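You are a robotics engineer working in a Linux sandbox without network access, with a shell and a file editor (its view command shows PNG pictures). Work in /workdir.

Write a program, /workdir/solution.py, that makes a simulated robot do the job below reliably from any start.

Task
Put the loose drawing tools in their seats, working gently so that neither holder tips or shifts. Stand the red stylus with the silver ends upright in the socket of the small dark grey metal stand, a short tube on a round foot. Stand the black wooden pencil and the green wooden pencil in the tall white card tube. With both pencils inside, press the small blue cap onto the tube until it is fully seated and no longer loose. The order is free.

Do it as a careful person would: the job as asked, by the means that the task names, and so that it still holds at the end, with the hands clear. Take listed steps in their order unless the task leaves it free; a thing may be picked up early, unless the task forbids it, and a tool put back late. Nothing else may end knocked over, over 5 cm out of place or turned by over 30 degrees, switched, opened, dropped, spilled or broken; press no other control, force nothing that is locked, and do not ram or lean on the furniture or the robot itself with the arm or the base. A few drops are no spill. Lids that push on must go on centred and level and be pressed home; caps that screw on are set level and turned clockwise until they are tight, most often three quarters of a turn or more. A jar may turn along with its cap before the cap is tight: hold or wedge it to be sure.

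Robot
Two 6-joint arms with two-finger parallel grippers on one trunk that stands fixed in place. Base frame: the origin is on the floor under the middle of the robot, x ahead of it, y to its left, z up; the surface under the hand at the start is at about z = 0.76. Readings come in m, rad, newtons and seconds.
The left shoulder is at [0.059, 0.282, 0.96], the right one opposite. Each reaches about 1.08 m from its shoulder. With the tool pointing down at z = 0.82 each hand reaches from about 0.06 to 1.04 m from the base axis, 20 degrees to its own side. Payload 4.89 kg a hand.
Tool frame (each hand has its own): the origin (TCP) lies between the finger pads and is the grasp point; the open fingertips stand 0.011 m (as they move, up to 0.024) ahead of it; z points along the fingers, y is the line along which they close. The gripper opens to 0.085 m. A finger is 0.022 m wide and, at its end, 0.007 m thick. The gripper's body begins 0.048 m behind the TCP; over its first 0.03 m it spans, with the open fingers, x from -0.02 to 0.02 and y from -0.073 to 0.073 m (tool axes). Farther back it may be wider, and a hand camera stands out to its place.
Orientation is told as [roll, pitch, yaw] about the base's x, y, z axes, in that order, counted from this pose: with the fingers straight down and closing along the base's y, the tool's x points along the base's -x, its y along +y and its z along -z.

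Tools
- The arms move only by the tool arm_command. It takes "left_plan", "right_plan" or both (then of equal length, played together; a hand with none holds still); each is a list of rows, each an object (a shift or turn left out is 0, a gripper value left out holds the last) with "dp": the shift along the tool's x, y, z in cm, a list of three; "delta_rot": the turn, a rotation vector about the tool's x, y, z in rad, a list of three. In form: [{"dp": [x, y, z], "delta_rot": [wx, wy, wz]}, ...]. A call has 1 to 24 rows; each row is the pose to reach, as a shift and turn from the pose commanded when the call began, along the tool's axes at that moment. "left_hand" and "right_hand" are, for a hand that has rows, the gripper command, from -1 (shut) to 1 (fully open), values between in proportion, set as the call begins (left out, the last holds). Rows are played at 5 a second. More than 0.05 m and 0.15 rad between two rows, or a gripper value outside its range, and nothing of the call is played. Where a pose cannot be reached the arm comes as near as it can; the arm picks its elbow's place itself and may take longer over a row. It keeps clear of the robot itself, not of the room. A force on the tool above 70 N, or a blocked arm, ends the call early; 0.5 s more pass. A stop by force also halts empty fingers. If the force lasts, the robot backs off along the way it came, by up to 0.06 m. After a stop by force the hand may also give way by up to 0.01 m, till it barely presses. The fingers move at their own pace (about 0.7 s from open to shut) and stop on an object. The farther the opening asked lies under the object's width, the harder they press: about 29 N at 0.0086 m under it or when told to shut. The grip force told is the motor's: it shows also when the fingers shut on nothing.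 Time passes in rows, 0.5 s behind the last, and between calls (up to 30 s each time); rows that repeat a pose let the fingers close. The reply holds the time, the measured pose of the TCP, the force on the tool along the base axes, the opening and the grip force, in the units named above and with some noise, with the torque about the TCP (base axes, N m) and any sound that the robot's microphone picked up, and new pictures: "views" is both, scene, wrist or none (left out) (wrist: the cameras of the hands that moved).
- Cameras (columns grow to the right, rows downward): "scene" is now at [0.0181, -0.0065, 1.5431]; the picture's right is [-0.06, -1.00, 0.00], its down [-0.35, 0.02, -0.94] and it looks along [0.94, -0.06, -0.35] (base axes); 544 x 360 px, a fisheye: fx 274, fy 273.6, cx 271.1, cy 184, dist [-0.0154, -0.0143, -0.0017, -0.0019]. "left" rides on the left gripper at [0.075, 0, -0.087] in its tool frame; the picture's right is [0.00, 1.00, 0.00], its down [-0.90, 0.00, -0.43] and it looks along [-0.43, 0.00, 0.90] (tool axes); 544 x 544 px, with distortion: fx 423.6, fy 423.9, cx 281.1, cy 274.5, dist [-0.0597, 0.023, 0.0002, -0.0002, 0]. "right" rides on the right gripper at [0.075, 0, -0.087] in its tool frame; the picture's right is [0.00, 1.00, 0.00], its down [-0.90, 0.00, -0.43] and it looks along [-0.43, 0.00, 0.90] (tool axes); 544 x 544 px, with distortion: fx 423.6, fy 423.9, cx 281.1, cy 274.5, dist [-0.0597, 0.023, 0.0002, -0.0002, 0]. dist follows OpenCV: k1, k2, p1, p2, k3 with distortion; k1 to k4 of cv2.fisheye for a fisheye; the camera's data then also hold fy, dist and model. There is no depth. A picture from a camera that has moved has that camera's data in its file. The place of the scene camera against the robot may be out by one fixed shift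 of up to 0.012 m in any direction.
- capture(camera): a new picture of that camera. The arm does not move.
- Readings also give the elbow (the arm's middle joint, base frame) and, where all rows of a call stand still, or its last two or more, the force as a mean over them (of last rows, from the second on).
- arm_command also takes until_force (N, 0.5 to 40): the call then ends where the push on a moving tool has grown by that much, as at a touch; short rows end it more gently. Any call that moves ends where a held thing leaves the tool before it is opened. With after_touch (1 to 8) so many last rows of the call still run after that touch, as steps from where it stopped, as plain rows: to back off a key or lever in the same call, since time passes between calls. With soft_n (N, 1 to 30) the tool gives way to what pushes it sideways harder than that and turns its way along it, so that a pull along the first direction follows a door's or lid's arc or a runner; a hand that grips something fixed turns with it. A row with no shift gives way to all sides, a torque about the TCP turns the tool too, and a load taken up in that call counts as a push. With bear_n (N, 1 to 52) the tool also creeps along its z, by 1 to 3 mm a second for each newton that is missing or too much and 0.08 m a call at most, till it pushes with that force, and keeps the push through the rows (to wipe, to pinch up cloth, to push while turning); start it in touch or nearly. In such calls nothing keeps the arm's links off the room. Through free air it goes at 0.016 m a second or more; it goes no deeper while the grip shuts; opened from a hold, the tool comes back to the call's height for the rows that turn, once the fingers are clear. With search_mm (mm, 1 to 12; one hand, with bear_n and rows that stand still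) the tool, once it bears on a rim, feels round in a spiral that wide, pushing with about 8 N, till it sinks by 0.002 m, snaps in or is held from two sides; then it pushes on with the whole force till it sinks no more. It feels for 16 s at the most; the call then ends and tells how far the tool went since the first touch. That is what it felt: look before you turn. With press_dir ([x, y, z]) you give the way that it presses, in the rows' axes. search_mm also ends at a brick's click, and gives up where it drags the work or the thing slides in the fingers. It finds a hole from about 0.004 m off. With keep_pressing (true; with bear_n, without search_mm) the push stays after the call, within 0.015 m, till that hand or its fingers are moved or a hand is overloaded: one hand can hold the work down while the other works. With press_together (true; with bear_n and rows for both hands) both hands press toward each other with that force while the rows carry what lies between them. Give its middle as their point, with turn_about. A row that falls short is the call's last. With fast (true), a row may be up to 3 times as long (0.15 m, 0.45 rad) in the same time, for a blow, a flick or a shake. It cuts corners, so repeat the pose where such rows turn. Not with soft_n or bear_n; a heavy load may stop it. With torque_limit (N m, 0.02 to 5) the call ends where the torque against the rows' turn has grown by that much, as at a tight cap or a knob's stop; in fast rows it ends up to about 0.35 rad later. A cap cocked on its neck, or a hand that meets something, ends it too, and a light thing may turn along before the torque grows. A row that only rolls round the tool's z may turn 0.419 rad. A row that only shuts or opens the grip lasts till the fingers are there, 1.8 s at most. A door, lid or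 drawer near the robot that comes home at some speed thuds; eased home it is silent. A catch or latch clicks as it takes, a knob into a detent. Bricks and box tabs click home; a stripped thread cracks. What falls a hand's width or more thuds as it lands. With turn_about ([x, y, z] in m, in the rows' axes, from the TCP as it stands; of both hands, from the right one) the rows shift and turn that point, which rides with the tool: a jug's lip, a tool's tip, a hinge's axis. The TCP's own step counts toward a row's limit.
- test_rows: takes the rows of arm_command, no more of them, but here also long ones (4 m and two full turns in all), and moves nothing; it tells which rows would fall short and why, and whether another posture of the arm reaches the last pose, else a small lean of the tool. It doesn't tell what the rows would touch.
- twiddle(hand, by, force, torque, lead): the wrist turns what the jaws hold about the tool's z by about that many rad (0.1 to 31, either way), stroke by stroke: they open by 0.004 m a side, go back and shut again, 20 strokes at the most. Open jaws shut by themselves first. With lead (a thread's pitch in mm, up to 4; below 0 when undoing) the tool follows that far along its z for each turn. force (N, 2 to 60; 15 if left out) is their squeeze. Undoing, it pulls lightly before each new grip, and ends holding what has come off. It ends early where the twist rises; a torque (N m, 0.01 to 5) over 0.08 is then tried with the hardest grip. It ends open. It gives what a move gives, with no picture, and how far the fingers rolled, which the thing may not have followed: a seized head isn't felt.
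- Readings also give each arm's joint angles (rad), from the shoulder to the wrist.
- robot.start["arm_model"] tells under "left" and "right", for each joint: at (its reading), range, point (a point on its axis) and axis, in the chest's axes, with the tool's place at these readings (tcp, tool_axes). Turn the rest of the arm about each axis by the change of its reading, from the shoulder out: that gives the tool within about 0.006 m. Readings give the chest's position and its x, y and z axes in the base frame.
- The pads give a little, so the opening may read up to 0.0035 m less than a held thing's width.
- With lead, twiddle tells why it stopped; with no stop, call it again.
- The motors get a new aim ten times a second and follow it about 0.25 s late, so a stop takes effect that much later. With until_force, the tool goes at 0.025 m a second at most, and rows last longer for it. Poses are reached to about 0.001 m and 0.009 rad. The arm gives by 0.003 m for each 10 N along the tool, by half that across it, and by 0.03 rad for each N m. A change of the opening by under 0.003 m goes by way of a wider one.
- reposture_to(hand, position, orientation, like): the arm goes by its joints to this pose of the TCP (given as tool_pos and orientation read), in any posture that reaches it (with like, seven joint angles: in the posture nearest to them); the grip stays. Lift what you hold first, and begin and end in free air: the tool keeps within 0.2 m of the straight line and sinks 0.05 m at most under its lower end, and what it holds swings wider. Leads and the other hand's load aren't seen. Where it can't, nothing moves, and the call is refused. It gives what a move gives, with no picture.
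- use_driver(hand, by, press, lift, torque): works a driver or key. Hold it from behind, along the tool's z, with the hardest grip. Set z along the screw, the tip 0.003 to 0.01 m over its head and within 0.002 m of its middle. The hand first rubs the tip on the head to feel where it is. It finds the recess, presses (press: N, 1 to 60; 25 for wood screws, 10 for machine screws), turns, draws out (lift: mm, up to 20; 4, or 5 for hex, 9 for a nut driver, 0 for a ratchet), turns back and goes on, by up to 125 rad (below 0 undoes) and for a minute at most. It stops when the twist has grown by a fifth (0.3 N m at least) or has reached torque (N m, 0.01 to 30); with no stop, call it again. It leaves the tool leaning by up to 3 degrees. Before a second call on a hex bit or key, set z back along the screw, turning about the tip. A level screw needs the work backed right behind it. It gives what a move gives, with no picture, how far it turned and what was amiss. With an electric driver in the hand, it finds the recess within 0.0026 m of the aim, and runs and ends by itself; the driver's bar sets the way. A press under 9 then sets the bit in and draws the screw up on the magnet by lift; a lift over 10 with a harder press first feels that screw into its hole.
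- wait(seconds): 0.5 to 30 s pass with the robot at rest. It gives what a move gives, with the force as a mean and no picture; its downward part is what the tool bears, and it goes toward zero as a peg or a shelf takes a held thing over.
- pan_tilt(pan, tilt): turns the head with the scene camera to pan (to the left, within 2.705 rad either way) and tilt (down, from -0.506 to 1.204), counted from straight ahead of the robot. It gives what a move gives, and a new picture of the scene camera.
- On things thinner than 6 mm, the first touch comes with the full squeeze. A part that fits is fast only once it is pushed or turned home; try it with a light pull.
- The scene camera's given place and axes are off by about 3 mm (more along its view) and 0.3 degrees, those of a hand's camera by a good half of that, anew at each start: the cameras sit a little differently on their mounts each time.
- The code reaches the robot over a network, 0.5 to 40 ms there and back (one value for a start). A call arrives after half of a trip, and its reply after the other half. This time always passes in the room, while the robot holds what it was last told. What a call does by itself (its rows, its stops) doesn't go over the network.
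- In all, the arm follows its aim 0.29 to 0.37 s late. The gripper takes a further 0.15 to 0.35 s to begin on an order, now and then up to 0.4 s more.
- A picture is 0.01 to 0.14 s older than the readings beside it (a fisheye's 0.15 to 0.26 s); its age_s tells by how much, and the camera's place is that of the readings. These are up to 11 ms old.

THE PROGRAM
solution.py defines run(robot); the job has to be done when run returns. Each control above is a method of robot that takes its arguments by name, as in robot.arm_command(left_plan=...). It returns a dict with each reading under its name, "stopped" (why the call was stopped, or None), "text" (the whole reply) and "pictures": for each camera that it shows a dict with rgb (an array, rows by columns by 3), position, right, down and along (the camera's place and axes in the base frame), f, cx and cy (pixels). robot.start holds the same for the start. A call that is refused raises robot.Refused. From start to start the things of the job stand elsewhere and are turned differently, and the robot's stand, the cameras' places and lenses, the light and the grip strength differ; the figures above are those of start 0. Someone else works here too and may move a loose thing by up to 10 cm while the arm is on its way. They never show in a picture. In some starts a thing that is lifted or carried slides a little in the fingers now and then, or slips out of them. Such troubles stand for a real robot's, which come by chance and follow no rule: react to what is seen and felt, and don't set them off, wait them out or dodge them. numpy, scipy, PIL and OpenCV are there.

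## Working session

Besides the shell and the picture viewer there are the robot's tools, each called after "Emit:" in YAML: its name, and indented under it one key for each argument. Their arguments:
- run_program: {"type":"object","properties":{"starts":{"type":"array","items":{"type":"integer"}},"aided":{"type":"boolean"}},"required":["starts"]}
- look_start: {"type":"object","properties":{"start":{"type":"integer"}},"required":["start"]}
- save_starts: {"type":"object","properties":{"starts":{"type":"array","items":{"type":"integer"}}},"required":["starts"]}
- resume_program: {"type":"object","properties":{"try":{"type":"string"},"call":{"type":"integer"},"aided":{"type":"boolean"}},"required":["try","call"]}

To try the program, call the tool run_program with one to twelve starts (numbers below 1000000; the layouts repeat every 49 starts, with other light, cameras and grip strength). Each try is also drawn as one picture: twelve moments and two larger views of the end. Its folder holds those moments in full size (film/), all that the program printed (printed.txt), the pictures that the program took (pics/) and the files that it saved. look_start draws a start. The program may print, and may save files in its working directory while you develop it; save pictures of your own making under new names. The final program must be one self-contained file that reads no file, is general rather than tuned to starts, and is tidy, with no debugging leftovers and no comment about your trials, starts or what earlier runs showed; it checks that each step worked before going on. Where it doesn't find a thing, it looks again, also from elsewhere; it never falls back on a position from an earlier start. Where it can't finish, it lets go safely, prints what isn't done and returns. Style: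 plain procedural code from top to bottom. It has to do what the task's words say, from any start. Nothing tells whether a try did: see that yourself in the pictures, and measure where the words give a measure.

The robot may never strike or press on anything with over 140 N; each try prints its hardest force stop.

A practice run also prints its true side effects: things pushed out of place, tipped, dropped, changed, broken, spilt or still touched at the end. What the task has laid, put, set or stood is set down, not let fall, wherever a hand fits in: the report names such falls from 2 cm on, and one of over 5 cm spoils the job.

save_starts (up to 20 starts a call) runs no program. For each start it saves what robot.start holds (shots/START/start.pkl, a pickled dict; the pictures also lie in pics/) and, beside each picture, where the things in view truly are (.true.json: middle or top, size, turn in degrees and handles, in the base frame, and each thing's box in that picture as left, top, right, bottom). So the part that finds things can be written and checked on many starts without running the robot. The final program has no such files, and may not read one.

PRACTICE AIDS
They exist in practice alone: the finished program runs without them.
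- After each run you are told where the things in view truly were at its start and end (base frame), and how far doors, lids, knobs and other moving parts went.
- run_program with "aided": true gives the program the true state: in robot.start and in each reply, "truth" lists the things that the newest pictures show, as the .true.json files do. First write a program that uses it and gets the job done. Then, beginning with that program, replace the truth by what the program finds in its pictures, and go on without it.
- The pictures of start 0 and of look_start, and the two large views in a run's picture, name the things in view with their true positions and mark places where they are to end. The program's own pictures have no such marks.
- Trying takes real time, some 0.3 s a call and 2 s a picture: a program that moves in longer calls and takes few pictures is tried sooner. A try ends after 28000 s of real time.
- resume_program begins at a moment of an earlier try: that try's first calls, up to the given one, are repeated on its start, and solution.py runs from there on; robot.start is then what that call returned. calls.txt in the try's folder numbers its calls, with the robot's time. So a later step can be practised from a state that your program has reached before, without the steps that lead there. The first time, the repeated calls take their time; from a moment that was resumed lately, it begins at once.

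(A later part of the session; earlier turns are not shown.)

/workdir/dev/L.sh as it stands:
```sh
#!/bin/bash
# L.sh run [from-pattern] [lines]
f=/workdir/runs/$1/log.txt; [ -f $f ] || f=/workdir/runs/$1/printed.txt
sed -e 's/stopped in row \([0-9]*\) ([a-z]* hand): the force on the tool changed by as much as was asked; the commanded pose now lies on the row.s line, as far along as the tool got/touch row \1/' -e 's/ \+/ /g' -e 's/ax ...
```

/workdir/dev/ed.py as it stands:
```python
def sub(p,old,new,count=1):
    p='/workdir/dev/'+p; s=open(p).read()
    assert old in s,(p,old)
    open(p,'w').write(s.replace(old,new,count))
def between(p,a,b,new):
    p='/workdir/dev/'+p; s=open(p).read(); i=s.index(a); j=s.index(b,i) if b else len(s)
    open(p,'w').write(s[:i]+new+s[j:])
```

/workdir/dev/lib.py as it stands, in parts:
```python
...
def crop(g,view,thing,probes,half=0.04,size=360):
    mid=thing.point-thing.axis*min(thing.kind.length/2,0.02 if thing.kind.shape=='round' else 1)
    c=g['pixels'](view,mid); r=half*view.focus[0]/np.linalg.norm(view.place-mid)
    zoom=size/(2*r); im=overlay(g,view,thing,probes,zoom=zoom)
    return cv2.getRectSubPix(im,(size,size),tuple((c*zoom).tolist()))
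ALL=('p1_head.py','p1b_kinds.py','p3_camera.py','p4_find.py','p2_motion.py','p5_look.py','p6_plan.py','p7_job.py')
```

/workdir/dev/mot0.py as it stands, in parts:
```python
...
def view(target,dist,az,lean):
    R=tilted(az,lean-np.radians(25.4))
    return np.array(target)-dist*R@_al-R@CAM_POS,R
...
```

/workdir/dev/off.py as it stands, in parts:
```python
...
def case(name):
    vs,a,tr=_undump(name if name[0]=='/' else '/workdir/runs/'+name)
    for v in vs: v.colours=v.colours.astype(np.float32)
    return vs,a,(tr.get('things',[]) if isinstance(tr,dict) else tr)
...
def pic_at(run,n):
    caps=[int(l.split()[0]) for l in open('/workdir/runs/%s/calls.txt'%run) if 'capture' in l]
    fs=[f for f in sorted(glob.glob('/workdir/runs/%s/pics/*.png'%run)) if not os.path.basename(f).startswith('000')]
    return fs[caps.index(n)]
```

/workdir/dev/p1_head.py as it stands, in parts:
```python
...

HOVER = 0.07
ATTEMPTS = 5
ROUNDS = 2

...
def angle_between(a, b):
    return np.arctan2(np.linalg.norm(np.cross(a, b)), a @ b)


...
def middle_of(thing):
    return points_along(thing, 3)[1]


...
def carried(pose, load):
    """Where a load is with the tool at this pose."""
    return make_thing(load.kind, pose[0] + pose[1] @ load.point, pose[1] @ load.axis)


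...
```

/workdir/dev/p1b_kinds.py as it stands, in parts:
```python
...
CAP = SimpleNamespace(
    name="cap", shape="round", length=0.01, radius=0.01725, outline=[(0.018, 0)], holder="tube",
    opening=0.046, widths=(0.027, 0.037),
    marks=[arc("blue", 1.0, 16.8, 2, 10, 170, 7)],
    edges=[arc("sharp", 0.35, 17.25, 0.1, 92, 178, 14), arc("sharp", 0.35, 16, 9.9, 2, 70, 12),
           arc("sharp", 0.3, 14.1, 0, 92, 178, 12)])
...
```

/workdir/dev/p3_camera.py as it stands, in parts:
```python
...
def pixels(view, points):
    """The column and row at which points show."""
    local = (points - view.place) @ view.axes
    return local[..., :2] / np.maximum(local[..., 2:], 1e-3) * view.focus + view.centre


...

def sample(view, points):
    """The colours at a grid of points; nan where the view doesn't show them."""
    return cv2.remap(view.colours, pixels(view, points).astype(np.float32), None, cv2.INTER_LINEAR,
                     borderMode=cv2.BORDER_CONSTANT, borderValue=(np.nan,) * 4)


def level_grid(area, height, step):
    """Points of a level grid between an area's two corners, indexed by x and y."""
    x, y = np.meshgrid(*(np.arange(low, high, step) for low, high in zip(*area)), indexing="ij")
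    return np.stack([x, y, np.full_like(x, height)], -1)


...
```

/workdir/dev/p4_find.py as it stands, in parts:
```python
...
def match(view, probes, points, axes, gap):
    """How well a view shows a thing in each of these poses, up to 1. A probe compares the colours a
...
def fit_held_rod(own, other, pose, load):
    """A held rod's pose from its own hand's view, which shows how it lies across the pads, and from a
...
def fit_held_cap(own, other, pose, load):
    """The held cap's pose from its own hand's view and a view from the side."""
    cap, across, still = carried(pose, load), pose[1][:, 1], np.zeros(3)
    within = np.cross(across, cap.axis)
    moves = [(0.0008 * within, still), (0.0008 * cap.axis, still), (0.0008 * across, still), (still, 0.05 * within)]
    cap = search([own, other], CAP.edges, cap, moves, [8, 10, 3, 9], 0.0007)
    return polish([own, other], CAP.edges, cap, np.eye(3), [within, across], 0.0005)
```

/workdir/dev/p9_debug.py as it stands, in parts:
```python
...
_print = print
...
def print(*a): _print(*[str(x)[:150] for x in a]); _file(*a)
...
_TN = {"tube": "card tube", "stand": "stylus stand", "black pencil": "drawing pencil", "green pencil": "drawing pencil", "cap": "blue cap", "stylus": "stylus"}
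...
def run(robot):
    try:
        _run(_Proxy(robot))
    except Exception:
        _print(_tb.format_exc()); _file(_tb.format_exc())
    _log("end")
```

Emit:
run_program:
  starts: [12,17,18,15,5,4]
  aided: true

```text
start 12: the program ran to its end; ended at 252 s after 95 calls; force stops 0; side effects: pencil tube/cap is still touched; picture: runs/031_start12/film.png
truly, at the start (base frame, m): stylus middle [0.626, -0.106, 0.765], turned 47.0 degrees; stylus stand top [0.905, -0.026, 0.768], turned 20.0 degrees; drawing pencil middle [0.655, 0.128, 0.764], turned -98.0 degrees; pencil tube top [0.869, -0.224, 0.764], turned 134.0 degrees; drawing pencil middle [0.707, 0.439, 0.764], turned 166.0 degrees; card tube middle [0.869, -0.224, 0.86], turned 134.0 degrees; blue cap middle [0.62, -0.3, 0.765], turned -90.0 degrees
truly, at the end (base frame, m): stylus middle [0.626, -0.106, 0.765], turned 47.0 degrees; stylus stand top [0.905, -0.026, 0.768], turned 20.0 degrees; drawing pencil middle [0.875, -0.221, 0.85], turned -157.0 degrees; pencil tube top [0.869, -0.224, 0.764], turned 134.0 degrees; drawing pencil middle [0.866, -0.224, 0.85], turned -61.0 degrees; card tube middle [0.869, -0.224, 0.86], turned 134.0 degrees; blue cap middle [0.878, -0.248, 1.015], turned -165.0 degrees; computer mouse middle [0.875, -0.46, 0.779], turned 6.0 degrees; stylus stand middle [0.905, -0.026, 0.785], turned 20.0 degrees; fur hat middle [1.081, -0.412, 0.802]; trackpad middle [1.085, -0.106, 0.768], slid to -0.0 (shut 0.0, open 0.001); right arrow key middle [1.153, -0.229, 0.771], slid to -0.0 (shut 0.0, open 0.001); down arrow key middle [1.152, -0.21, 0.771], slid to -0.0 (shut 0.0, open 0.001); left arrow key middle [1.15, -0.191, 0.771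], slid to -0.0 (shut 0.0, open 0.001); up arrow key middle [1.161, -0.209, 0.771], slid to -0.0 (shut 0.0, open 0.001); right ctrl key middle [1.153, -0.171, 0.771], slid to -0.0 (shut 0.0, open 0.001)
truly, parts that move: trackpad slides from 0 (shut) to 1 (open) mm: -0 at the start, -0 to -0 on the way, -0 at the end; left arrow key slides from 0 (shut) to 1 (open) mm: -0 at the start, -0 to -0 on the way, -0 at the end; down arrow key slides from 0 (shut) to 1 (open) mm: -0 at the start, -0 to -0 on the way, -0 at the end; right arrow key slides from 0 (shut) to 1 (open) mm: -0 at the start, -0 to -0 on the way, -0 at the end; right ctrl key slides from 0 (shut) to 1 (open) mm: -0 at the start, -0 to -0 on the way, -0 at the end; menu key slides from 0 (shut) to 1 (open) mm: -0 at the start, -0 to -0 on the way, -0 at the end; up arrow key slides from 0 (shut) to 1 (open) mm: -0 at the start, -0 to -0 on the way, -0 at the end; right alt key slides from 0 (shut) to 1 (open) mm: -0 at the start, -0 to -0 on the way, -0 at the end
Traceback (most recent call last):
  File "solution.py", line 1623, in run
    _run(_Proxy(robot))
    ~~~~^^^^^^^^^^^^^^^
  File "solution.py", line 1490, in run
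    put_in_place(cell, name)
    ~~~~~~~~~~~~^^^^^^^^^^^^
  File "solution.py", line 1535, in g
    r = f(*a, **k)
  File "solution.py", line 1456, in put_in_place
    attempt(seat_cap if name == "cap" else seat_rod, cell, name, hand)
    ~~~~~~~^^^^^^^^^^^^^^^^^^^^^^^^^^^^^^^^^^^^^^^^^^^^^^^^^^^^^^^^^^^
  File "solution.py", line 1429, in attempt
    return step(*arguments)
  File "solution.py", line 1374, in seat_cap
    measure(cell, name, hand)
    ~~~~~~~^^^^^^^^^^^^^^^^^^
  File "solution.py", line 1324, in measure
    held = (fit_held_cap if kind is CAP else fit_held_rod)(own, view, pose, load)
  File "solution.py", line 1535, in g
    r = f(*a, **k)
  File "solution.py", line 1535, in g
    r = f(*a, **k)
  File "solution.py", line 617, in fit_held_cap
    cap = search([own, other], CAP.edges, cap, moves, [8, 10, 3, 9], 0.0007)
  File "solution.py", line 505, in search
    return best_of(views, probes, thing.kind, thing.point + changes[:, :3] + pivot * (axes - thing.axis), axes, gap)
  File "solution.py", line 493, in best_of
    scores = support(views, probes, points, axes, gap)
  File "solution.py", line 489, in support
    return np.sort([match(view, probes, points, axes, gap) for view in views], axis=0)[-3:].mean(0)
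                    ~~~~~^^^^^^^^^^^^^^^^^^^^^^^^^^^^^^^^^
  File "solution.py", line 476, in match
    colours = sample(view, points[:, None] + local.reshape(-1, 3) @ frames).reshape(len(points), 2, 2, -1, 3)
              ~~~~~~^^^^^^^^^^^^^^^^^^^^^^^^^^^^^^^^^^^^^^^^^^^^^^^^^^^^^^^
  File "solution.py", line 388, in sample
    return cv2.remap(view.colours, pixels(view, points).astype(np.float32), None, cv2.INTER_LINEAR,
           ~~~~~~~~~^^^^^^^^^^^^^^^^^^^^^^^^^^^^^^^^^^^^^^^^^^^^^^^^^^^^^^^^^^^^^^^^^^^^^^^^^^^^^^^
cv2.error: OpenCV(4.12.0) /io/opencv/modules/imgproc/src/imgwarp.cpp:1713: error: (-215:Assertion failed) dst.cols < SHRT_MAX && dst.rows < SHRT_MAX && src.cols < SHRT_MAX && src.rows < SHRT_MAX in function 'remap'

start 17: the program ran to its end; ended at 342 s after 132 calls; force stops 0; side effects: pencil tube/cap is still touched; picture: runs/031_start17/film.png
truly, at the start (base frame, m): stylus middle [0.88, -0.149, 0.765], turned -117.0 degrees; stylus stand top [0.62, 0.03, 0.768], turned -50.0 degrees; drawing pencil middle [0.623, 0.252, 0.764], turned 85.0 degrees; pencil tube top [0.819, -0.332, 0.764], turned -148.0 degrees; drawing pencil middle [1.005, 0.188, 0.764], turned -64.0 degrees; card tube middle [0.819, -0.332, 0.86], turned -148.0 degrees; blue cap middle [0.62, -0.3, 0.765], turned -90.0 degrees; stylus stand middle [0.62, 0.03, 0.785], turned -50.0 degrees
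truly, at the end (base frame, m): stylus middle [0.88, -0.149, 0.765], turned -117.0 degrees; stylus stand top [0.62, 0.03, 0.768], turned -50.0 degrees; drawing pencil middle [0.824, -0.335, 0.85], turned 152.0 degrees; pencil tube top [0.819, -0.332, 0.764], turned -148.0 degrees; drawing pencil middle [0.815, -0.333, 0.85], turned 69.0 degrees; card tube middle [0.819, -0.332, 0.86], turned -148.0 degrees; blue cap middle [0.845, -0.33, 1.017], turned -90.0 degrees; computer mouse middle [0.875, -0.46, 0.779], turned 6.0 degrees; fur hat middle [1.081, -0.412, 0.802]; memory card middle [0.942, -0.565, 0.761], turned -20.0 degrees; trackpad middle [1.085, -0.106, 0.768], slid to -0.0 (shut 0.0, open 0.001); stylus stand middle [0.62, 0.03, 0.785], turned -50.0 degrees; laptop middle [1.15, -0.1, 0.767], turned -85.0 degrees; left alt key middle [1.14, -0.02, 0.771], slid to -0.0 (shut 0.0, open 0.001)
truly, parts that move: trackpad slides from 0 (shut) to 1 (open) mm: -0 at the start, -0 to -0 on the way, -0 at the end; laptop lid turns from 0 (shut) to 105 (open) degrees: 95.7 at the start, 95.7 to 95.7 on the way, 95.7 at the end; left ctrl key slides from 0 (shut) to 1 (open) mm: -0 at the start, -0 to -0 on the way, -0 at the end; left shift key slides from 0 (shut) to 1 (open) mm: -0 at the start, -0 to -0 on the way, -0 at the end; fn key slides from 0 (shut) to 1 (open) mm: -0 at the start, -0 to -0 on the way, -0 at the end; caps lock key slides from 0 (shut) to 1 (open) mm: -0 at the start, -0 to -0 on the way, -0 at the end; tab key slides from 0 (shut) to 1 (open) mm: -0 at the start, -0 to -0 on the way, -0 at the end; left alt key slides from 0 (shut) to 1 (open) mm: -0 at the start, -0 to -0 on the way, -0 at the end
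Trouble: the fingers stand 0.1 mm apart: they don't hold the black pencil.
Trouble: the fingers stand 0.0 mm apart: they don't hold the green pencil.
Traceback (most recent call last):
  File "solution.py", line 1623, in run
    _run(_Proxy(robot))
    ~~~~^^^^^^^^^^^^^^^
  File "solution.py", line 1490, in run
    put_in_place(cell, name)
    ~~~~~~~~~~~~^^^^^^^^^^^^
  File "solution.py", line 1535, in g
    r = f(*a, **k)
  File "solution.py", line 1456, in put_in_place
    attempt(seat_cap if name == "cap" else seat_rod, cell, name, hand)
    ~~~~~~~^^^^^^^^^^^^^^^^^^^^^^^^^^^^^^^^^^^^^^^^^^^^^^^^^^^^^^^^^^^
  File "solution.py", line 1429, in attempt
    return step(*arguments)
  File "solution.py", line 1374, in seat_cap
    measure(cell, name, hand)
    ~~~~~~~^^^^^^^^^^^^^^^^^^
  File "solution.py", line 1324, in measure
    held = (fit_held_cap if kind is CAP else fit_held_rod)(own, view, pose, load)
  File "solution.py", line 1535, in g
    r = f(*a, **k)
  File "solution.py", line 1535, in g
    r = f(*a, **k)
  File "solution.py", line 617, in fit_held_cap
    cap = search([own, other], CAP.edges, cap, moves, [8, 10, 3, 9], 0.0007)
  File "solution.py", line 505, in search
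    return best_of(views, probes, thing.kind, thing.point + changes[:, :3] + pivot * (axes - thing.axis), axes, gap)
  File "solution.py", line 493, in best_of
    scores = support(views, probes, points, axes, gap)
  File "solution.py", line 489, in support
    return np.sort([match(view, probes, points, axes, gap) for view in views], axis=0)[-3:].mean(0)
                    ~~~~~^^^^^^^^^^^^^^^^^^^^^^^^^^^^^^^^^
  File "solution.py", line 476, in match
    colours = sample(view, points[:, None] + local.reshape(-1, 3) @ frames).reshape(len(points), 2, 2, -1, 3)
              ~~~~~~^^^^^^^^^^^^^^^^^^^^^^^^^^^^^^^^^^^^^^^^^^^^^^^^^^^^^^^
  File "solution.py", line 388, in sample
    return cv2.remap(view.colours, pixels(view, points).astype(np.float32), None, cv2.INTER_LINEAR,
           ~~~~~~~~~^^^^^^^^^^^^^^^^^^^^^^^^^^^^^^^^^^^^^^^^^^^^^^^^^^^^^^^^^^^^^^^^^^^^^^^^^^^^^^^
cv2.error: OpenCV(4.12.0) /io/opencv/modules/imgproc/src/imgwarp.cpp:1713: error: (-215:Assertion failed) dst.cols < SHRT_MAX && dst.rows < SHRT_MAX && src.cols < SHRT_MAX && src.rows < SHRT_MAX in function 'remap'

start 18: the program ran to its end; ended at 257 s after 91 calls; force stops 0; side effects: pencil tube/cap is still touched; picture: runs/031_start18/film.png
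truly, at the start (base frame, m): stylus middle [0.65, 0.065, 0.765], turned 103.0 degrees; stylus stand top [0.864, 0.105, 0.768], turned 23.0 degrees; drawing pencil middle [0.835, 0.371, 0.764], turned 83.0 degrees; pencil tube top [0.833, -0.135, 0.764], turned 170.0 degrees; drawing pencil middle [0.685, 0.365, 0.764], turned 58.0 degrees; card tube middle [0.833, -0.135, 0.86], turned 170.0 degrees; blue cap middle [0.67, -0.25, 0.765], turned -90.0 degrees
truly, at the end (base frame, m): stylus stand top [0.864, 0.105, 0.768], turned 23.0 degrees; drawing pencil middle [0.829, -0.14, 0.85], turned 48.0 degrees; pencil tube top [0.833, -0.135, 0.764], turned 170.0 degrees; drawing pencil middle [0.836, -0.142, 0.85], turned 49.0 degrees; card tube middle [0.833, -0.135, 0.86], turned 170.0 degrees; blue cap middle [0.84, -0.156, 1.014], turned -165.0 degrees; stylus stand middle [0.864, 0.105, 0.785], turned 23.0 degrees; computer mouse middle [0.925, -0.41, 0.779], turned 6.0 degrees; trackpad middle [1.135, -0.056, 0.768], slid to -0.0 (shut 0.0, open 0.001); fur hat middle [1.131, -0.362, 0.802]
truly, parts that move: trackpad slides from 0 (shut) to 1 (open) mm: -0 at the start, -0 to -0 on the way, -0 at the end; left arrow key slides from 0 (shut) to 1 (open) mm: -0 at the start, -0 to -0 on the way, -0 at the end; right alt key slides from 0 (shut) to 1 (open) mm: -0 at the start, -0 to -0 on the way, -0 at the end; menu key slides from 0 (shut) to 1 (open) mm: -0 at the start, -0 to -0 on the way, -0 at the end; right ctrl key slides from 0 (shut) to 1 (open) mm: -0 at the start, -0 to -0 on the way, -0 at the end; down arrow key slides from 0 (shut) to 1 (open) mm: -0 at the start, -0 to -0 on the way, -0 at the end
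Traceback (most recent call last):
  File "solution.py", line 1623, in run
    _run(_Proxy(robot))
    ~~~~^^^^^^^^^^^^^^^
  File "solution.py", line 1490, in run
    put_in_place(cell, name)
    ~~~~~~~~~~~~^^^^^^^^^^^^
  File "solution.py", line 1535, in g
    r = f(*a, **k)
  File "solution.py", line 1456, in put_in_place
    attempt(seat_cap if name == "cap" else seat_rod, cell, name, hand)
    ~~~~~~~^^^^^^^^^^^^^^^^^^^^^^^^^^^^^^^^^^^^^^^^^^^^^^^^^^^^^^^^^^^
  File "solution.py", line 1429, in attempt
    return step(*arguments)
  File "solution.py", line 1374, in seat_cap
    measure(cell, name, hand)
    ~~~~~~~^^^^^^^^^^^^^^^^^^
  File "solution.py", line 1324, in measure
    held = (fit_held_cap if kind is CAP else fit_held_rod)(own, view, pose, load)
  File "solution.py", line 1535, in g
    r = f(*a, **k)
  File "solution.py", line 1535, in g
    r = f(*a, **k)
  File "solution.py", line 617, in fit_held_cap
    cap = search([own, other], CAP.edges, cap, moves, [8, 10, 3, 9], 0.0007)
  File "solution.py", line 505, in search
    return best_of(views, probes, thing.kind, thing.point + changes[:, :3] + pivot * (axes - thing.axis), axes, gap)
  File "solution.py", line 493, in best_of
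    scores = support(views, probes, points, axes, gap)
  File "solution.py", line 489, in support
    return np.sort([match(view, probes, points, axes, gap) for view in views], axis=0)[-3:].mean(0)
                    ~~~~~^^^^^^^^^^^^^^^^^^^^^^^^^^^^^^^^^
  File "solution.py", line 476, in match
    colours = sample(view, points[:, None] + local.reshape(-1, 3) @ frames).reshape(len(points), 2, 2, -1, 3)
              ~~~~~~^^^^^^^^^^^^^^^^^^^^^^^^^^^^^^^^^^^^^^^^^^^^^^^^^^^^^^^
  File "solution.py", line 388, in sample
    return cv2.remap(view.colours, pixels(view, points).astype(np.float32), None, cv2.INTER_LINEAR,
           ~~~~~~~~~^^^^^^^^^^^^^^^^^^^^^^^^^^^^^^^^^^^^^^^^^^^^^^^^^^^^^^^^^^^^^^^^^^^^^^^^^^^^^^^
cv2.error: OpenCV(4.12.0) /io/opencv/modules/imgproc/src/imgwarp.cpp:1713: error: (-215:Assertion failed) dst.cols < SHRT_MAX && dst.rows < SHRT_MAX && src.cols < SHRT_MAX && src.rows < SHRT_MAX in function 'remap'

start 15: the program ran to its end; ended at 366 s after 137 calls; force stops 0; side effects: pencil tube/cap is still touched; picture: runs/031_start15/film.png
truly, at the start (base frame, m): stylus middle [0.633, -0.051, 0.765], turned -145.0 degrees; stylus stand top [0.839, -0.031, 0.768], turned 38.0 degrees; drawing pencil middle [0.634, 0.507, 0.764], turned -162.0 degrees; pencil tube top [0.915, -0.133, 0.764], turned 109.0 degrees; drawing pencil middle [0.885, 0.231, 0.764], turned 118.0 degrees; card tube middle [0.915, -0.133, 0.86], turned 109.0 degrees; blue cap middle [0.62, -0.25, 0.765], turned -90.0 degrees
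truly, at the end (base frame, m): stylus middle [0.633, -0.051, 0.765], turned -145.0 degrees; stylus stand top [0.839, -0.031, 0.768], turned 38.0 degrees; drawing pencil middle [0.912, -0.126, 0.85], turned -75.0 degrees; pencil tube top [0.915, -0.133, 0.764], turned 109.0 degrees; drawing pencil middle [0.918, -0.136, 0.85], turned -169.0 degrees; card tube middle [0.915, -0.133, 0.86], turned 109.0 degrees; blue cap middle [0.94, -0.126, 1.014], turned -75.0 degrees; stylus stand middle [0.839, -0.031, 0.785], turned 38.0 degrees; trackpad middle [1.085, -0.056, 0.768], slid to -0.0 (shut 0.0, open 0.001); left arrow key middle [1.15, -0.141, 0.771], slid to -0.0 (shut 0.0, open 0.001); menu key middle [1.151, -0.103, 0.771], slid to -0.0 (shut 0.0, open 0.001); right ctrl key middle [1.153, -0.122, 0.771], slid to -0.0 (shut 0.0, open 0.001); right alt key middle [1.15, -0.084, 0.771], slid to -0.0 (shut 0.0, open 0.001); down arrow key middle [1.152, -0.16, 0.771], slid to -0.0 (shut 0.0, open 0.001); right arrow key middle [1.153, -0.179, 0.771], slid to -0.0 (shut 0.0, open 0.001); up arrow key middle [1.161, -0.159, 0.771], slid to -0.0 (shut 0.0, open 0.001)
truly, parts that move: trackpad slides from 0 (shut) to 1 (open) mm: -0 at the start, -0 to -0 on the way, -0 at the end; left arrow key slides from 0 (shut) to 1 (open) mm: -0 at the start, -0 to -0 on the way, -0 at the end; menu key slides from 0 (shut) to 1 (open) mm: -0 at the start, -0 to -0 on the way, -0 at the end; right alt key slides from 0 (shut) to 1 (open) mm: -0 at the start, -0 to -0 on the way, -0 at the end; right ctrl key slides from 0 (shut) to 1 (open) mm: -0 at the start, -0 to -0 on the way, -0 at the end; down arrow key slides from 0 (shut) to 1 (open) mm: -0 at the start, -0 to -0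 on the way, -0 at the end; right arrow key slides from 0 (shut) to 1 (open) mm: -0 at the start, -0 to -0 on the way, -0 at the end; space bar slides from 0 (shut) to 1 (open) mm: -0 at the start, -0 to -0 on the way, -0 at the end
.
Trouble: the fingers stand 0.0 mm apart: they don't hold the green pencil.
Trouble: the left arm was stopped on its way (stopped in row 1 (left hand): the held thing left the tool).
Traceback (most recent call last):
  File "solution.py", line 1623, in run
    _run(_Proxy(robot))
    ~~~~^^^^^^^^^^^^^^^
  File "solution.py", line 1490, in run
    put_in_place(cell, name)
    ~~~~~~~~~~~~^^^^^^^^^^^^
  File "solution.py", line 1535, in g
    r = f(*a, **k)
  File "solution.py", line 1456, in put_in_place
    attempt(seat_cap if name == "cap" else seat_rod, cell, name, hand)
    ~~~~~~~^^^^^^^^^^^^^^^^^^^^^^^^^^^^^^^^^^^^^^^^^^^^^^^^^^^^^^^^^^^
  File "solution.py", line 1429, in attempt
    return step(*arguments)
  File "solution.py", line 1374, in seat_cap
    measure(cell, name, hand)
    ~~~~~~~^^^^^^^^^^^^^^^^^^
  File "solution.py", line 1324, in measure
    held = (fit_held_cap if kind is CAP else fit_held_rod)(own, view, pose, load)
  File "solution.py", line 1535, in g
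    r = f(*a, **k)
  File "solution.py", line 1535, in g
    r = f(*a, **k)
  File "solution.py", line 617, in fit_held_cap
    cap = search([own, other], CAP.edges, cap, moves, [8, 10, 3, 9], 0.0007)
  File "solution.py", line 505, in search
    return best_of(views, probes, thing.kind, thing.point + changes[:, :3] + pivot * (axes - thing.axis), axes, gap)
  File "solution.py", line 493, in best_of
    scores = support(views, probes, points, axes, gap)
  File "solution.py", line 489, in support
    return np.sort([match(view, probes, points, axes, gap) for view in views], axis=0)[-3:].mean(0)
                    ~~~~~^^^^^^^^^^^^^^^^^^^^^^^^^^^^^^^^^
  File "solution.py", line 476, in match
    colours = sample(view, points[:, None] + local.reshape(-1, 3) @ frames).reshape(len(points), 2, 2, -1, 3)
              ~~~~~~^^^^^^^^^^^^^^^^^^^^^^^^^^^^^^^^^^^^^^^^^^^^^^^^^^^^^^^
  File "solution.py", line 388, in sample
    return cv2.remap(view.colours, pixels(view, points).astype(np.float32), None, cv2.INTER_LINEAR,
           ~~~~~~~~~^^^^^^^^^^^^^^^^^^^^^^^^^^^^^^^^^^^^^^^^^^^^^^^^^^^^^^^^^^^^^^^^^^^^^^^^^^^^^^^
cv2.error: OpenCV(4.12.0) /io/opencv/modules/imgproc/src/imgwarp.cpp:1713: error: (-215:Assertion failed) dst.cols < SHRT_MAX && dst.rows < SHRT_MAX && src.cols < SHRT_MAX && src.rows < SHRT_MAX in function 'remap'

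start 5: the program ran to its end; ended at 349 s after 135 calls; force stops 0; side effects: pencil tube/cap is still touched; picture: runs/031_start5/film.png
truly, at the start (base frame, m): stylus middle [0.821, 0.287, 0.765], turned -52.0 degrees; stylus stand top [0.935, -0.063, 0.768], turned -110.0 degrees; drawing pencil middle [0.892, 0.094, 0.764], turned -19.0 degrees; pencil tube top [0.986, -0.273, 0.764], turned -39.0 degrees; drawing pencil middle [0.819, 0.5, 0.764], turned 120.0 degrees; card tube middle [0.986, -0.273, 0.86], turned -39.0 degrees; blue cap middle [0.67, -0.25, 0.765], turned -90.0 degrees
truly, at the end (base frame, m): stylus stand top [0.935, -0.063, 0.768], turned -110.0 degrees; pencil tube top [0.986, -0.273, 0.764], turned -39.0 degrees; drawing pencil middle [0.99, -0.264, 0.85], turned -115.0 degrees; card tube middle [0.986, -0.273, 0.86], turned -39.0 degrees; blue cap middle [1.009, -0.27, 1.014], turned -90.0 degrees; fur hat middle [1.131, -0.362, 0.802]; stylus stand middle [0.935, -0.063, 0.785], turned -110.0 degrees; computer mouse middle [0.925, -0.41, 0.779], turned 6.0 degrees; right arrow key middle [1.203, -0.179, 0.771], slid to -0.0 (shut 0.0, open 0.001); down arrow key middle [1.202, -0.16, 0.771], slid to -0.0 (shut 0.0, open 0.001); up arrow key middle [1.211, -0.159, 0.771], slid to -0.0 (shut 0.0, open 0.001); left arrow key middle [1.2, -0.141, 0.771], slid to -0.0 (shut 0.0, open 0.001); right shift key middle [1.226, -0.165, 0.771], slid to -0.0 (shut 0.0, open 0.001); right ctrl key middle [1.203, -0.122, 0.771], slid to -0.0 (shut 0.0, open 0.001); trackpad middle [1.135, -0.056, 0.768], slid to -0.0 (shut 0.0, open 0.001); memory card middle [0.992, -0.516, 0.761], turned -20.0 degrees
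truly, parts that move: trackpad slides from 0 (shut) to 1 (open) mm: -0 at the start, -0 to -0 on the way, -0 at the end; left ctrl key slides from 0 (shut) to 1 (open) mm: -0 at the start, -0 to -0 on the way, -0 at the end; left shift key slides from 0 (shut) to 1 (open) mm: -0 at the start, -0 to -0 on the way, -0 at the end; enter key slides from 0 (shut) to 1 (open) mm: -0 at the start, -0 to -0 on the way, -0 at the end; quote key slides from 0 (shut) to 1 (open) mm: -0 at the start, -0 to -0 on the way, -0 at the end; comma key slides from 0 (shut) to 1 (open) mm: -0 at the start, -0 to -0 on the way, -0 at the end; backslash key slides from 0 (shut) to 1 (open) mm: -0 at the start, -0 to -0 on the way, -0 at the end; full stop key slides from 0 (shut) to 1 (open) mm: -0 at the start, -0 to -0 on the way, -0 at the end
Trouble: the left arm was stopped on its way (stopped in row 15 (left hand): the held thing left the tool).
Trouble: the fingers stand 0.0 mm apart: they don't hold the green pencil.
Traceback (most recent call last):
  File "solution.py", line 1623, in run
    _run(_Proxy(robot))
    ~~~~^^^^^^^^^^^^^^^
  File "solution.py", line 1490, in run
    put_in_place(cell, name)
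    ~~~~~~~~~~~~^^^^^^^^^^^^
  File "solution.py", line 1535, in g
    r = f(*a, **k)
  File "solution.py", line 1456, in put_in_place
    attempt(seat_cap if name == "cap" else seat_rod, cell, name, hand)
    ~~~~~~~^^^^^^^^^^^^^^^^^^^^^^^^^^^^^^^^^^^^^^^^^^^^^^^^^^^^^^^^^^^
  File "solution.py", line 1429, in attempt
    return step(*arguments)
  File "solution.py", line 1374, in seat_cap
    measure(cell, name, hand)
    ~~~~~~~^^^^^^^^^^^^^^^^^^
  File "solution.py", line 1324, in measure
    held = (fit_held_cap if kind is CAP else fit_held_rod)(own, view, pose, load)
  File "solution.py", line 1535, in g
    r = f(*a, **k)
  File "solution.py", line 1535, in g
    r = f(*a, **k)
  File "solution.py", line 617, in fit_held_cap
    cap = search([own, other], CAP.edges, cap, moves, [8, 10, 3, 9], 0.0007)
  File "solution.py", line 505, in search
    return best_of(views, probes, thing.kind, thing.point + changes[:, :3] + pivot * (axes - thing.axis), axes, gap)
  File "solution.py", line 493, in best_of
    scores = support(views, probes, points, axes, gap)
  File "solution.py", line 489, in support
    return np.sort([match(view, probes, points, axes, gap) for view in views], axis=0)[-3:].mean(0)
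                    ~~~~~^^^^^^^^^^^^^^^^^^^^^^^^^^^^^^^^^
  File "solution.py", line 476, in match
    colours = sample(view, points[:, None] + local.reshape(-1, 3) @ frames).reshape(len(points), 2, 2, -1, 3)
              ~~~~~~^^^^^^^^^^^^^^^^^^^^^^^^^^^^^^^^^^^^^^^^^^^^^^^^^^^^^^^
  File "solution.py", line 388, in sample
    return cv2.remap(view.colours, pixels(view, points).astype(np.float32), None, cv2.INTER_LINEAR,
           ~~~~~~~~~^^^^^^^^^^^^^^^^^^^^^^^^^^^^^^^^^^^^^^^^^^^^^^^^^^^^^^^^^^^^^^^^^^^^^^^^^^^^^^^
cv2.error: OpenCV(4.12.0) /io/opencv/modules/imgproc/src/imgwarp.cpp:1713: error: (-215:Assertion failed) dst.cols < SHRT_MAX && dst.rows < SHRT_MAX && src.cols < SHRT_MAX && src.rows < SHRT_MAX in function 'remap'

start 4: the program ran to its end; ended at 302 s after 111 calls; force stops 0; side effects: pencil tube/cap is still touched; picture: runs/031_start4/film.png
truly, at the start (base frame, m): stylus middle [0.938, -0.016, 0.765], turned 39.0 degrees; stylus stand top [0.863, 0.227, 0.768], turned -37.0 degrees; drawing pencil middle [0.645, 0.397, 0.764], turned -92.0 degrees; pencil tube top [0.651, -0.416, 0.764], turned -175.0 degrees; drawing pencil middle [0.761, 0.447, 0.764], turned -39.0 degrees; card tube middle [0.651, -0.416, 0.86], turned -175.0 degrees; blue cap middle [0.62, -0.25, 0.765], turned -90.0 degrees
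truly, at the end (base frame, m): stylus stand top [0.863, 0.227, 0.768], turned -37.0 degrees; drawing pencil middle [0.644, -0.419, 0.85], turned 46.0 degrees; pencil tube top [0.651, -0.416, 0.764], turned -175.0 degrees; drawing pencil middle [0.652, -0.424, 0.85], turned 34.0 degrees; card tube middle [0.651, -0.416, 0.86], turned -175.0 degrees; blue cap middle [0.673, -0.422, 1.016], turned -120.0 degrees; computer mouse middle [0.875, -0.41, 0.779], turned 6.0 degrees; memory card middle [0.942, -0.515, 0.761], turned -20.0 degrees
truly, parts that move: trackpad slides from 0 (shut) to 1 (open) mm: -0 at the start, -0 to -0 on the way, -0 at the end
Trouble: the black pencil has slid too far in the fingers.
Traceback (most recent call last):
  File "solution.py", line 1623, in run
    _run(_Proxy(robot))
    ~~~~^^^^^^^^^^^^^^^
  File "solution.py", line 1490, in run
    put_in_place(cell, name)
    ~~~~~~~~~~~~^^^^^^^^^^^^
  File "solution.py", line 1535, in g
    r = f(*a, **k)
  File "solution.py", line 1456, in put_in_place
    attempt(seat_cap if name == "cap" else seat_rod, cell, name, hand)
    ~~~~~~~^^^^^^^^^^^^^^^^^^^^^^^^^^^^^^^^^^^^^^^^^^^^^^^^^^^^^^^^^^^
  File "solution.py", line 1429, in attempt
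    return step(*arguments)
  File "solution.py", line 1374, in seat_cap
    measure(cell, name, hand)
    ~~~~~~~^^^^^^^^^^^^^^^^^^
  File "solution.py", line 1324, in measure
    held = (fit_held_cap if kind is CAP else fit_held_rod)(own, view, pose, load)
  File "solution.py", line 1535, in g
    r = f(*a, **k)
  File "solution.py", line 1535, in g
    r = f(*a, **k)
  File "solution.py", line 617, in fit_held_cap
    cap = search([own, other], CAP.edges, cap, moves, [8, 10, 3, 9], 0.0007)
  File "solution.py", line 505, in search
    return best_of(views, probes, thing.kind, thing.point + changes[:, :3] + pivot * (axes - thing.axis), axes, gap)
  File "solution.py", line 493, in best_of
    scores = support(views, probes, points, axes, gap)
  File "solution.py", line 489, in support
    return np.sort([match(view, probes, points, axes, gap) for view in views], axis=0)[-3:].mean(0)
                    ~~~~~^^^^^^^^^^^^^^^^^^^^^^^^^^^^^^^^^
  File "solution.py", line 476, in match
    colours = sample(view, points[:, None] + local.reshape(-1, 3) @ frames).reshape(len(points), 2, 2, -1, 3)
              ~~~~~~^^^^^^^^^^^^^^^^^^^^^^^^^^^^^^^^^^^^^^^^^^^^^^^^^^^^^^^
  File "solution.py", line 388, in sample
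    return cv2.remap(view.colours, pixels(view, points).astype(np.float32), None, cv2.INTER_LINEAR,
           ~~~~~~~~~^^^^^^^^^^^^^^^^^^^^^^^^^^^^^^^^^^^^^^^^^^^^^^^^^^^^^^^^^^^^^^^^^^^^^^^^^^^^^^^
cv2.error: OpenCV(4.12.0) /io/opencv/modules/imgproc/src/imgwarp.cpp:1713: error: (-215:Assertion failed) dst.cols < SHRT_MAX && dst.rows < SHRT_MAX && src.cols < SHRT_MAX && src.rows < SHRT_MAX in function 'remap'
```

```bash
cd /workdir/dev && cat > /tmp/e.py <<'E'
from ed import *
between('p3_camera.py','def sample(','def level_grid','''def sample(view, points):
    """The colours at a grid of points; nan where the view doesn't show them."""
    spots = pixels(view, points).astype(np.float32)
    return np.concatenate([cv2.remap(view.colours, spots[first:first + REMAP_ROWS], None, cv2.INTER_LINEAR,
                                     borderMode=cv2.BORDER_CONSTANT, borderValue=(np.nan,) * 4)
                           for first in range(0, len(spots), REMAP_ROWS)])


''')
sub('p1_head.py','HOVER = 0.07\n','HOVER = 0.07\nREMAP_ROWS = 32000\n')
sub('p9_debug.py','_print(_tb.format_exc()); _file','_print(_tb.format_exc()[-300:]); _file')
E
PYTHONPATH=. python3 /tmp/e.py; cat > /tmp/t6.py <<'E'
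exec(open('/workdir/dev/off.py').read())
_save=lambda *a:None; _log=lambda *a:None; _case=lambda *a:None; _truth=lambda *a:None
import time
ims=[]
for f in sorted(sum((glob.glob('/workdir/runs/%s*/case_*_cap.gz'%r) for r in sys.argv[1:]),[])):
    (own,other),(pose,load),tr=case(f); t0=time.time()
    r=fit_held_cap(own,other,pose,load); nom=carried(pose,load)
    T=[np.array(t['centre']) for t in tr if t['name']=='blue cap' and 'centre' in t][0]
    print(f[14:],'sc %.2f'%r.score,'err',np.round(1000*(middle_of(r)-T),1),'true slide',np.round(1000*(T-middle_of(nom)),1),'turn %.1f'%np.degrees(angle_between(r.axis,nom.axis)),'%.1fs'%(time.time()-t0))
    ims.append(np.vstack([crop(v,r,CAP.edges,0.035,250) for v in (own,other)]))
cv2.imwrite('/tmp/a.png',np.hstack(ims[:6]))
E
python3 /tmp/t6.py 031; ./L.sh 031_start4 "PICK black" 22
```

```text
031_start12/case_95_cap.gz sc 0.27 err [ 1.2 -0.7 -1.7] true slide [-0.1  0.1  0.2] turn 2.9 2.8s
031_start15/case_137_cap.gz sc 0.20 err [ 5.   0.4 -2.9] true slide [-1.2  1.7 -0.1] turn 3.6 2.4s
031_start17/case_132_cap.gz sc 0.36 err [ 1.7  1.9 -1.8] true slide [ 0.3 -1.1 -0.8] turn 2.5 3.0s
031_start18/case_91_cap.gz sc 0.24 err [1.1 0.2 0.2] true slide [ 0.1  0.7 -1.1] turn 1.8 3.6s
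031_start4/case_111_cap.gz sc 0.35 err [ 1.  -0.1 -0. ] true slide [-0.6 -0.1  2. ] turn 1.2 3.2s
031_start5/case_135_cap.gz sc 0.28 err [2.  0.5 0.4] true slide [-2.1  1.7 -0.7] turn 0.3 3.4s
[30 t=53] PICK black pencil left [0.6468 0.4794 0.7849] z [ 0. 0. -1.] cost 1.47
[32 t=87] find black pencil pt [0.6395 0.3116 0.764 ] ax [-0.045 -0.999 0. ] sc 0.68 mid [0.6434 0.3976 0.764 ] 0.3s
 truth drawing pencil [0.645, 0.397, 0.764] yaw -92.0 tilt 0 [0.76, 0.768]
 truth drawing pencil [0.761, 0.447, 0.764] yaw -39.0 tilt 0 [0.76, 0.768]
[34 t=90] stop: touch row 14 | heard: None left [0.6466, 0.4791, 0.7836] F [-0.3, 0.8, 0.6] w 0.0283
[34 t=93] touch left z shift 0.0017 -> -0.0002 eye -0.0015
[37 t=99] picked w=0.0070 pt [0.1678 0. 0.02 ] ax [ 1. 0. -0.] sc 1.00
[40 t=112] over [ 0.6455 -0.3966 1.1578] z [ 0.26 -0.97 0. ] w 0.007
[43 t=116] find tube pt [ 0.6497 -0.4156 0.96 ] sc 0.70 mid [ 0.6497 -0.4156 0.86 ] 0.2s
 truth card tube [0.651, -0.416, 0.86] yaw -175.0 tilt 0 [0.76, 0.96]
[43 t=116] mouth left pt [ 0.6497 -0.4156 0.96 ] sc 0.00
[43 t=116] held rod pt [ 0.6512 -0.4169 0.9978] ax [ 0.005 -0.011 -1. ] sc 0.56 mid [ 0.6508 -0.416 1.0838] | load [0.1609 0.0001 0.0214] [1. 0.002 0.016] was [0.1678 0. 0.02 ] [ 1. 0. -0.] 0.2s
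 truth drawing pencil [0.65, -0.417, 1.132] yaw 109.0 tilt 90 [1.046, 1.218]
 truth drawing pencil [0.761, 0.447, 0.764] yaw -39.0 tilt 0 [0.76, 0.768]
Trouble: the black pencil has slid too far in the fingers.
[43 t=116] LAY black pencil left [ 0.632 -0.0534 0.7828]
[47 t=132] let go at [ 0.6324 -0.0535 0.7841] F [-1.5, -0.7, 3.2] w 0.0069
[50 t=138] SEEK black pencil [ 0.685 -0. 0.764]
[52 t=141] find black pencil pt [0.7121 0.0273 0.764 ] ax [0.707 0.707 0. ] sc 0.78 mid [ 0.6513 -0.0335 0.764 ] 0.6s
 truth drawing pencil [0.65, -0.034, 0.764] yaw 45.0 tilt 18 [0.759, 0.769]
 truth drawing pencil [0.761, 0.447, 0.764] yaw -39.0 tilt 0 [0.76, 0.768]
[52 t=141] PICK black pencil left [ 0.594 -0.0908 0.7849] z [ 0. 0. -1.] cost 1.39
```

View /tmp/a.png

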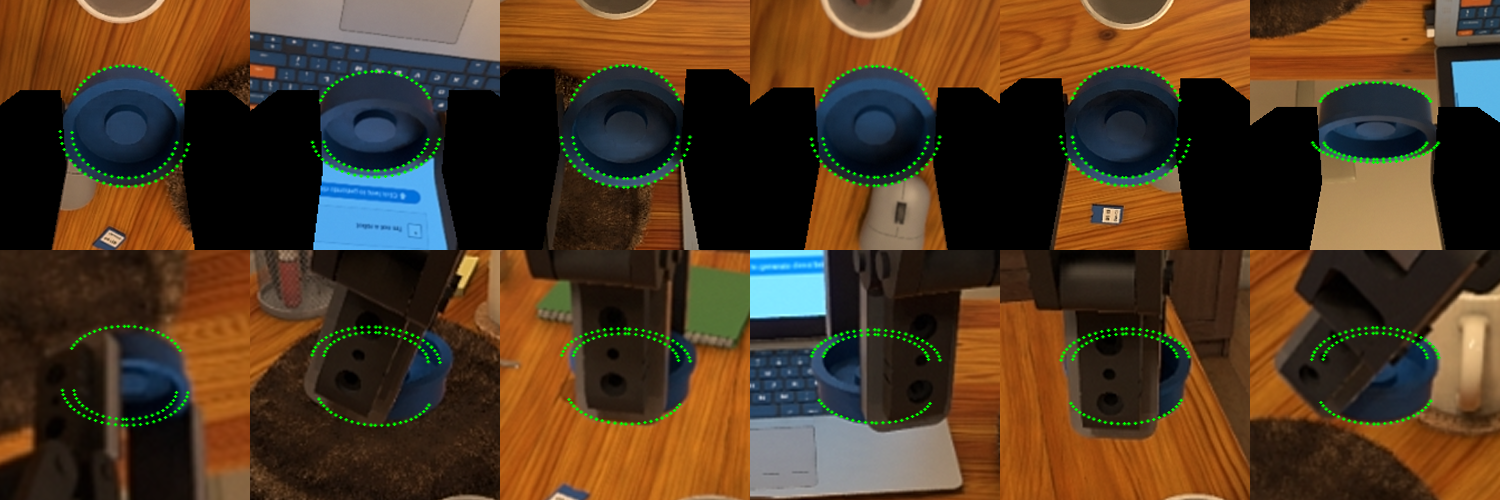

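```bash
cd /workdir && sed -n '/^3[5-9] /p;/^4[0-3] /p' runs/031_start4/moves.txt | cut -c1-170; ls runs/031_start4 | head -30; python3 - <<'E'
exec(open('/workdir/dev/off.py').read())
fs=[pic_at('031_start4',n) for n in (42,43)]
cv2.imwrite('/tmp/a.png',np.hstack([cv2.imread(f) for f in fs]))
E
```

```text
35 left 5 pos [0.6481 0.4792 0.784 ] err [1.  0.7 0.8] rot 0.005 F [-0.7, -0.7, 1.9] w 0.007  set_fingers
36 left 1 pos [0.6481 0.4792 0.784 ] err [1.  0.7 0.8] rot 0.005 F [-0.4, 0.2, 2.0] w 0.007  set_fingers
37 left 10 pos [0.6471 0.4788 0.853 ] err [ 0.   0.3 -0.2] rot 0.006 F [0.5, -0.6, 0.0] w 0.007  glide
38 right 20 pos [ 0.4194 -0.6988  1.1969] err [-0.6  1.2 -3.1] rot 0.005 F [-0.2, 0.3, -0.2] w 0.0854  travel
40 left 35 pos [ 0.6458 -0.3969  1.1587] err [ 0.4 -0.3  1. ] rot 0.004 F [0.0, 0.0, -0.9] w 0.007  travel
41 right 12 pos [ 0.5196 -0.4624  1.152 ] err [-0.6  0.7 -2.5] rot 0.005 F [-0.2, 0.0, -0.4] w 0.0854  travel
calls.txt
case_111_cap.gz
case_43_rod.gz
case_63_rod.gz
case_87_rod.gz
dbg_01_rod.png
dbg_02_rod.png
dbg_03_erasers.png
dbg_04_rod.png
dbg_05_erasers.png
dbg_map30.png
film
film.png
log.txt
moves.txt
pics
printed.txt
solution.py
state_30_black.gz
state_74_green.gz
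state_97_cap.gz
```

View /tmp/a.png

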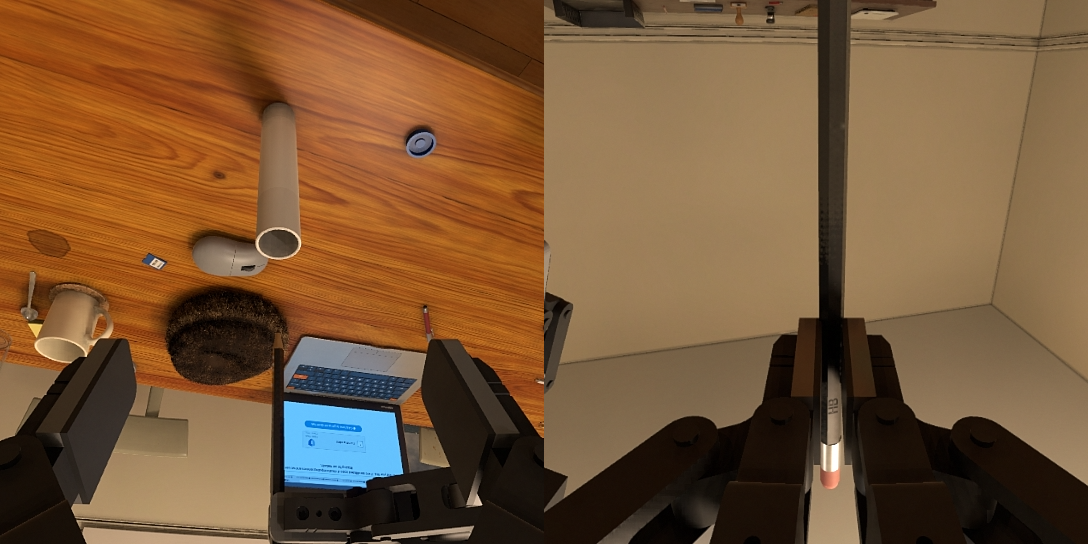

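```bash
cd /workdir/dev && cat > /tmp/t7.py <<'E'
exec(open('/workdir/dev/off.py').read())
_save=lambda *a:None; _log=lambda *a:None; _case=lambda *a:None; _truth=lambda *a:None
res={}
offs=np.arange(-80,40.1,0.7)/1000
for f in sorted(glob.glob('/workdir/runs/0[23]*/case_*_rod.gz')):
    if f[14:17] not in ('024','030','031'): continue
    (own,other),(pose,load),tr=case(f); k=load.kind
    r=fit_held_rod(own,other,pose,load)
    T=[np.array(t['centre']) for t in tr if t['name']==_TN[k.name] and 'centre' in t]
    T=min(T,key=lambda t:np.linalg.norm(t-middle_of(r))); true=(T-middle_of(r))@r.axis
    if abs(true)>0.004: print(f[14:],'true offset',true)
    P=r.point+offs[:,None]*r.axis; A=np.tile(r.axis,(len(offs),1))
    m=lambda v,p,g: match(v,p,P,A,g)
    V={'edges':m(other,k.edges,0.0015),'marks':m(other,k.marks,0.002),'e+m':m(other,k.edges,0.0015)+m(other,k.marks,0.002)}
    V['e+m both']=V['e+m']+m(own,k.edges,0.0015)+m(own,k.marks,0.002)
    V['e+m+ownm']=V['e+m']+m(own,k.marks,0.002)
    V['e+m 2']=m(other,k.edges+k.marks,0.002)
    for n,s in V.items():
        near=np.abs(offs-true)<0.004; far=np.abs(offs-true)>0.007
        res.setdefault((k.name,n),[]).append((s[near].max()-s[far].max(),f[14:].replace('case_','').replace('_rod.gz','').replace('start','')))
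for key,v in sorted(res.items()):
    v.sort(); print(key,len(v),'median %.2f'%np.median([a for a,_ in v]),' '.join('%.2f:%s'%x for x in v[:4]))
E
python3 /tmp/t7.py
```

```text
031_start4/case_43_rod.gz true offset -0.048206822297397284
('black pencil', 'e+m') 23 median 0.29 -0.10:031_4/43 0.17:030_13/43 0.17:031_18/42 0.17:030_16/43
('black pencil', 'e+m 2') 23 median 0.28 -0.14:031_4/43 0.14:031_18/42 0.18:030_16/43 0.20:024_7/43
('black pencil', 'e+m both') 23 median 0.52 -0.01:031_4/43 0.27:030_16/43 0.31:031_4/63 0.38:031_18/42
('black pencil', 'e+m+ownm') 23 median 0.48 -0.00:031_4/43 0.33:031_18/42 0.34:030_16/43 0.37:030_13/43
('black pencil', 'edges') 23 median 0.20 -0.13:031_4/43 0.10:030_13/43 0.10:031_4/63 0.11:024_4/43
('black pencil', 'marks') 23 median 0.09 -0.05:030_16/43 -0.01:031_18/42 -0.01:031_4/43 0.02:024_7/43
('green pencil', 'e+m') 23 median 0.26 0.19:031_18/66 0.19:030_18/66 0.19:030_12/78 0.19:030_16/81
('green pencil', 'e+m 2') 23 median 0.26 0.19:030_12/78 0.21:030_18/66 0.21:031_18/66 0.21:030_13/83
('green pencil', 'e+m both') 23 median 0.52 0.35:031_18/66 0.36:030_12/78 0.38:030_18/66 0.41:030_13/83
('green pencil', 'e+m+ownm') 23 median 0.34 0.19:031_18/66 0.20:030_18/66 0.22:030_12/78 0.22:030_16/81
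('green pencil', 'edges') 23 median 0.24 0.20:031_18/66 0.21:030_10/67 0.21:024_7/66 0.21:030_14/76
('green pencil', 'marks') 23 median 0.00 -0.08:030_12/78 -0.05:030_18/66 -0.05:031_18/66 -0.05:030_16/81
('stylus', 'e+m') 17 median 0.63 0.13:024_4/162 0.20:030_17/119 0.47:030_9/197 0.49:030_18/163
('stylus', 'e+m 2') 17 median 0.64 0.09:024_4/162 0.17:030_17/119 0.44:030_9/197 0.53:024_8/138
('stylus', 'e+m both') 17 median 1.18 0.70:030_17/119 0.93:030_9/197 1.03:024_7/147 1.04:030_16/148
('stylus', 'e+m+ownm') 17 median 0.94 0.51:030_17/119 0.66:030_9/197 0.67:024_4/162 0.79:030_18/163
('stylus', 'edges') 17 median 0.28 0.11:030_17/119 0.17:030_18/163 0.17:024_8/138 0.22:024_4/162
('stylus', 'marks') 17 median 0.30 -0.13:024_4/162 0.10:030_17/119 0.20:030_9/197 0.22:030_18/163
```

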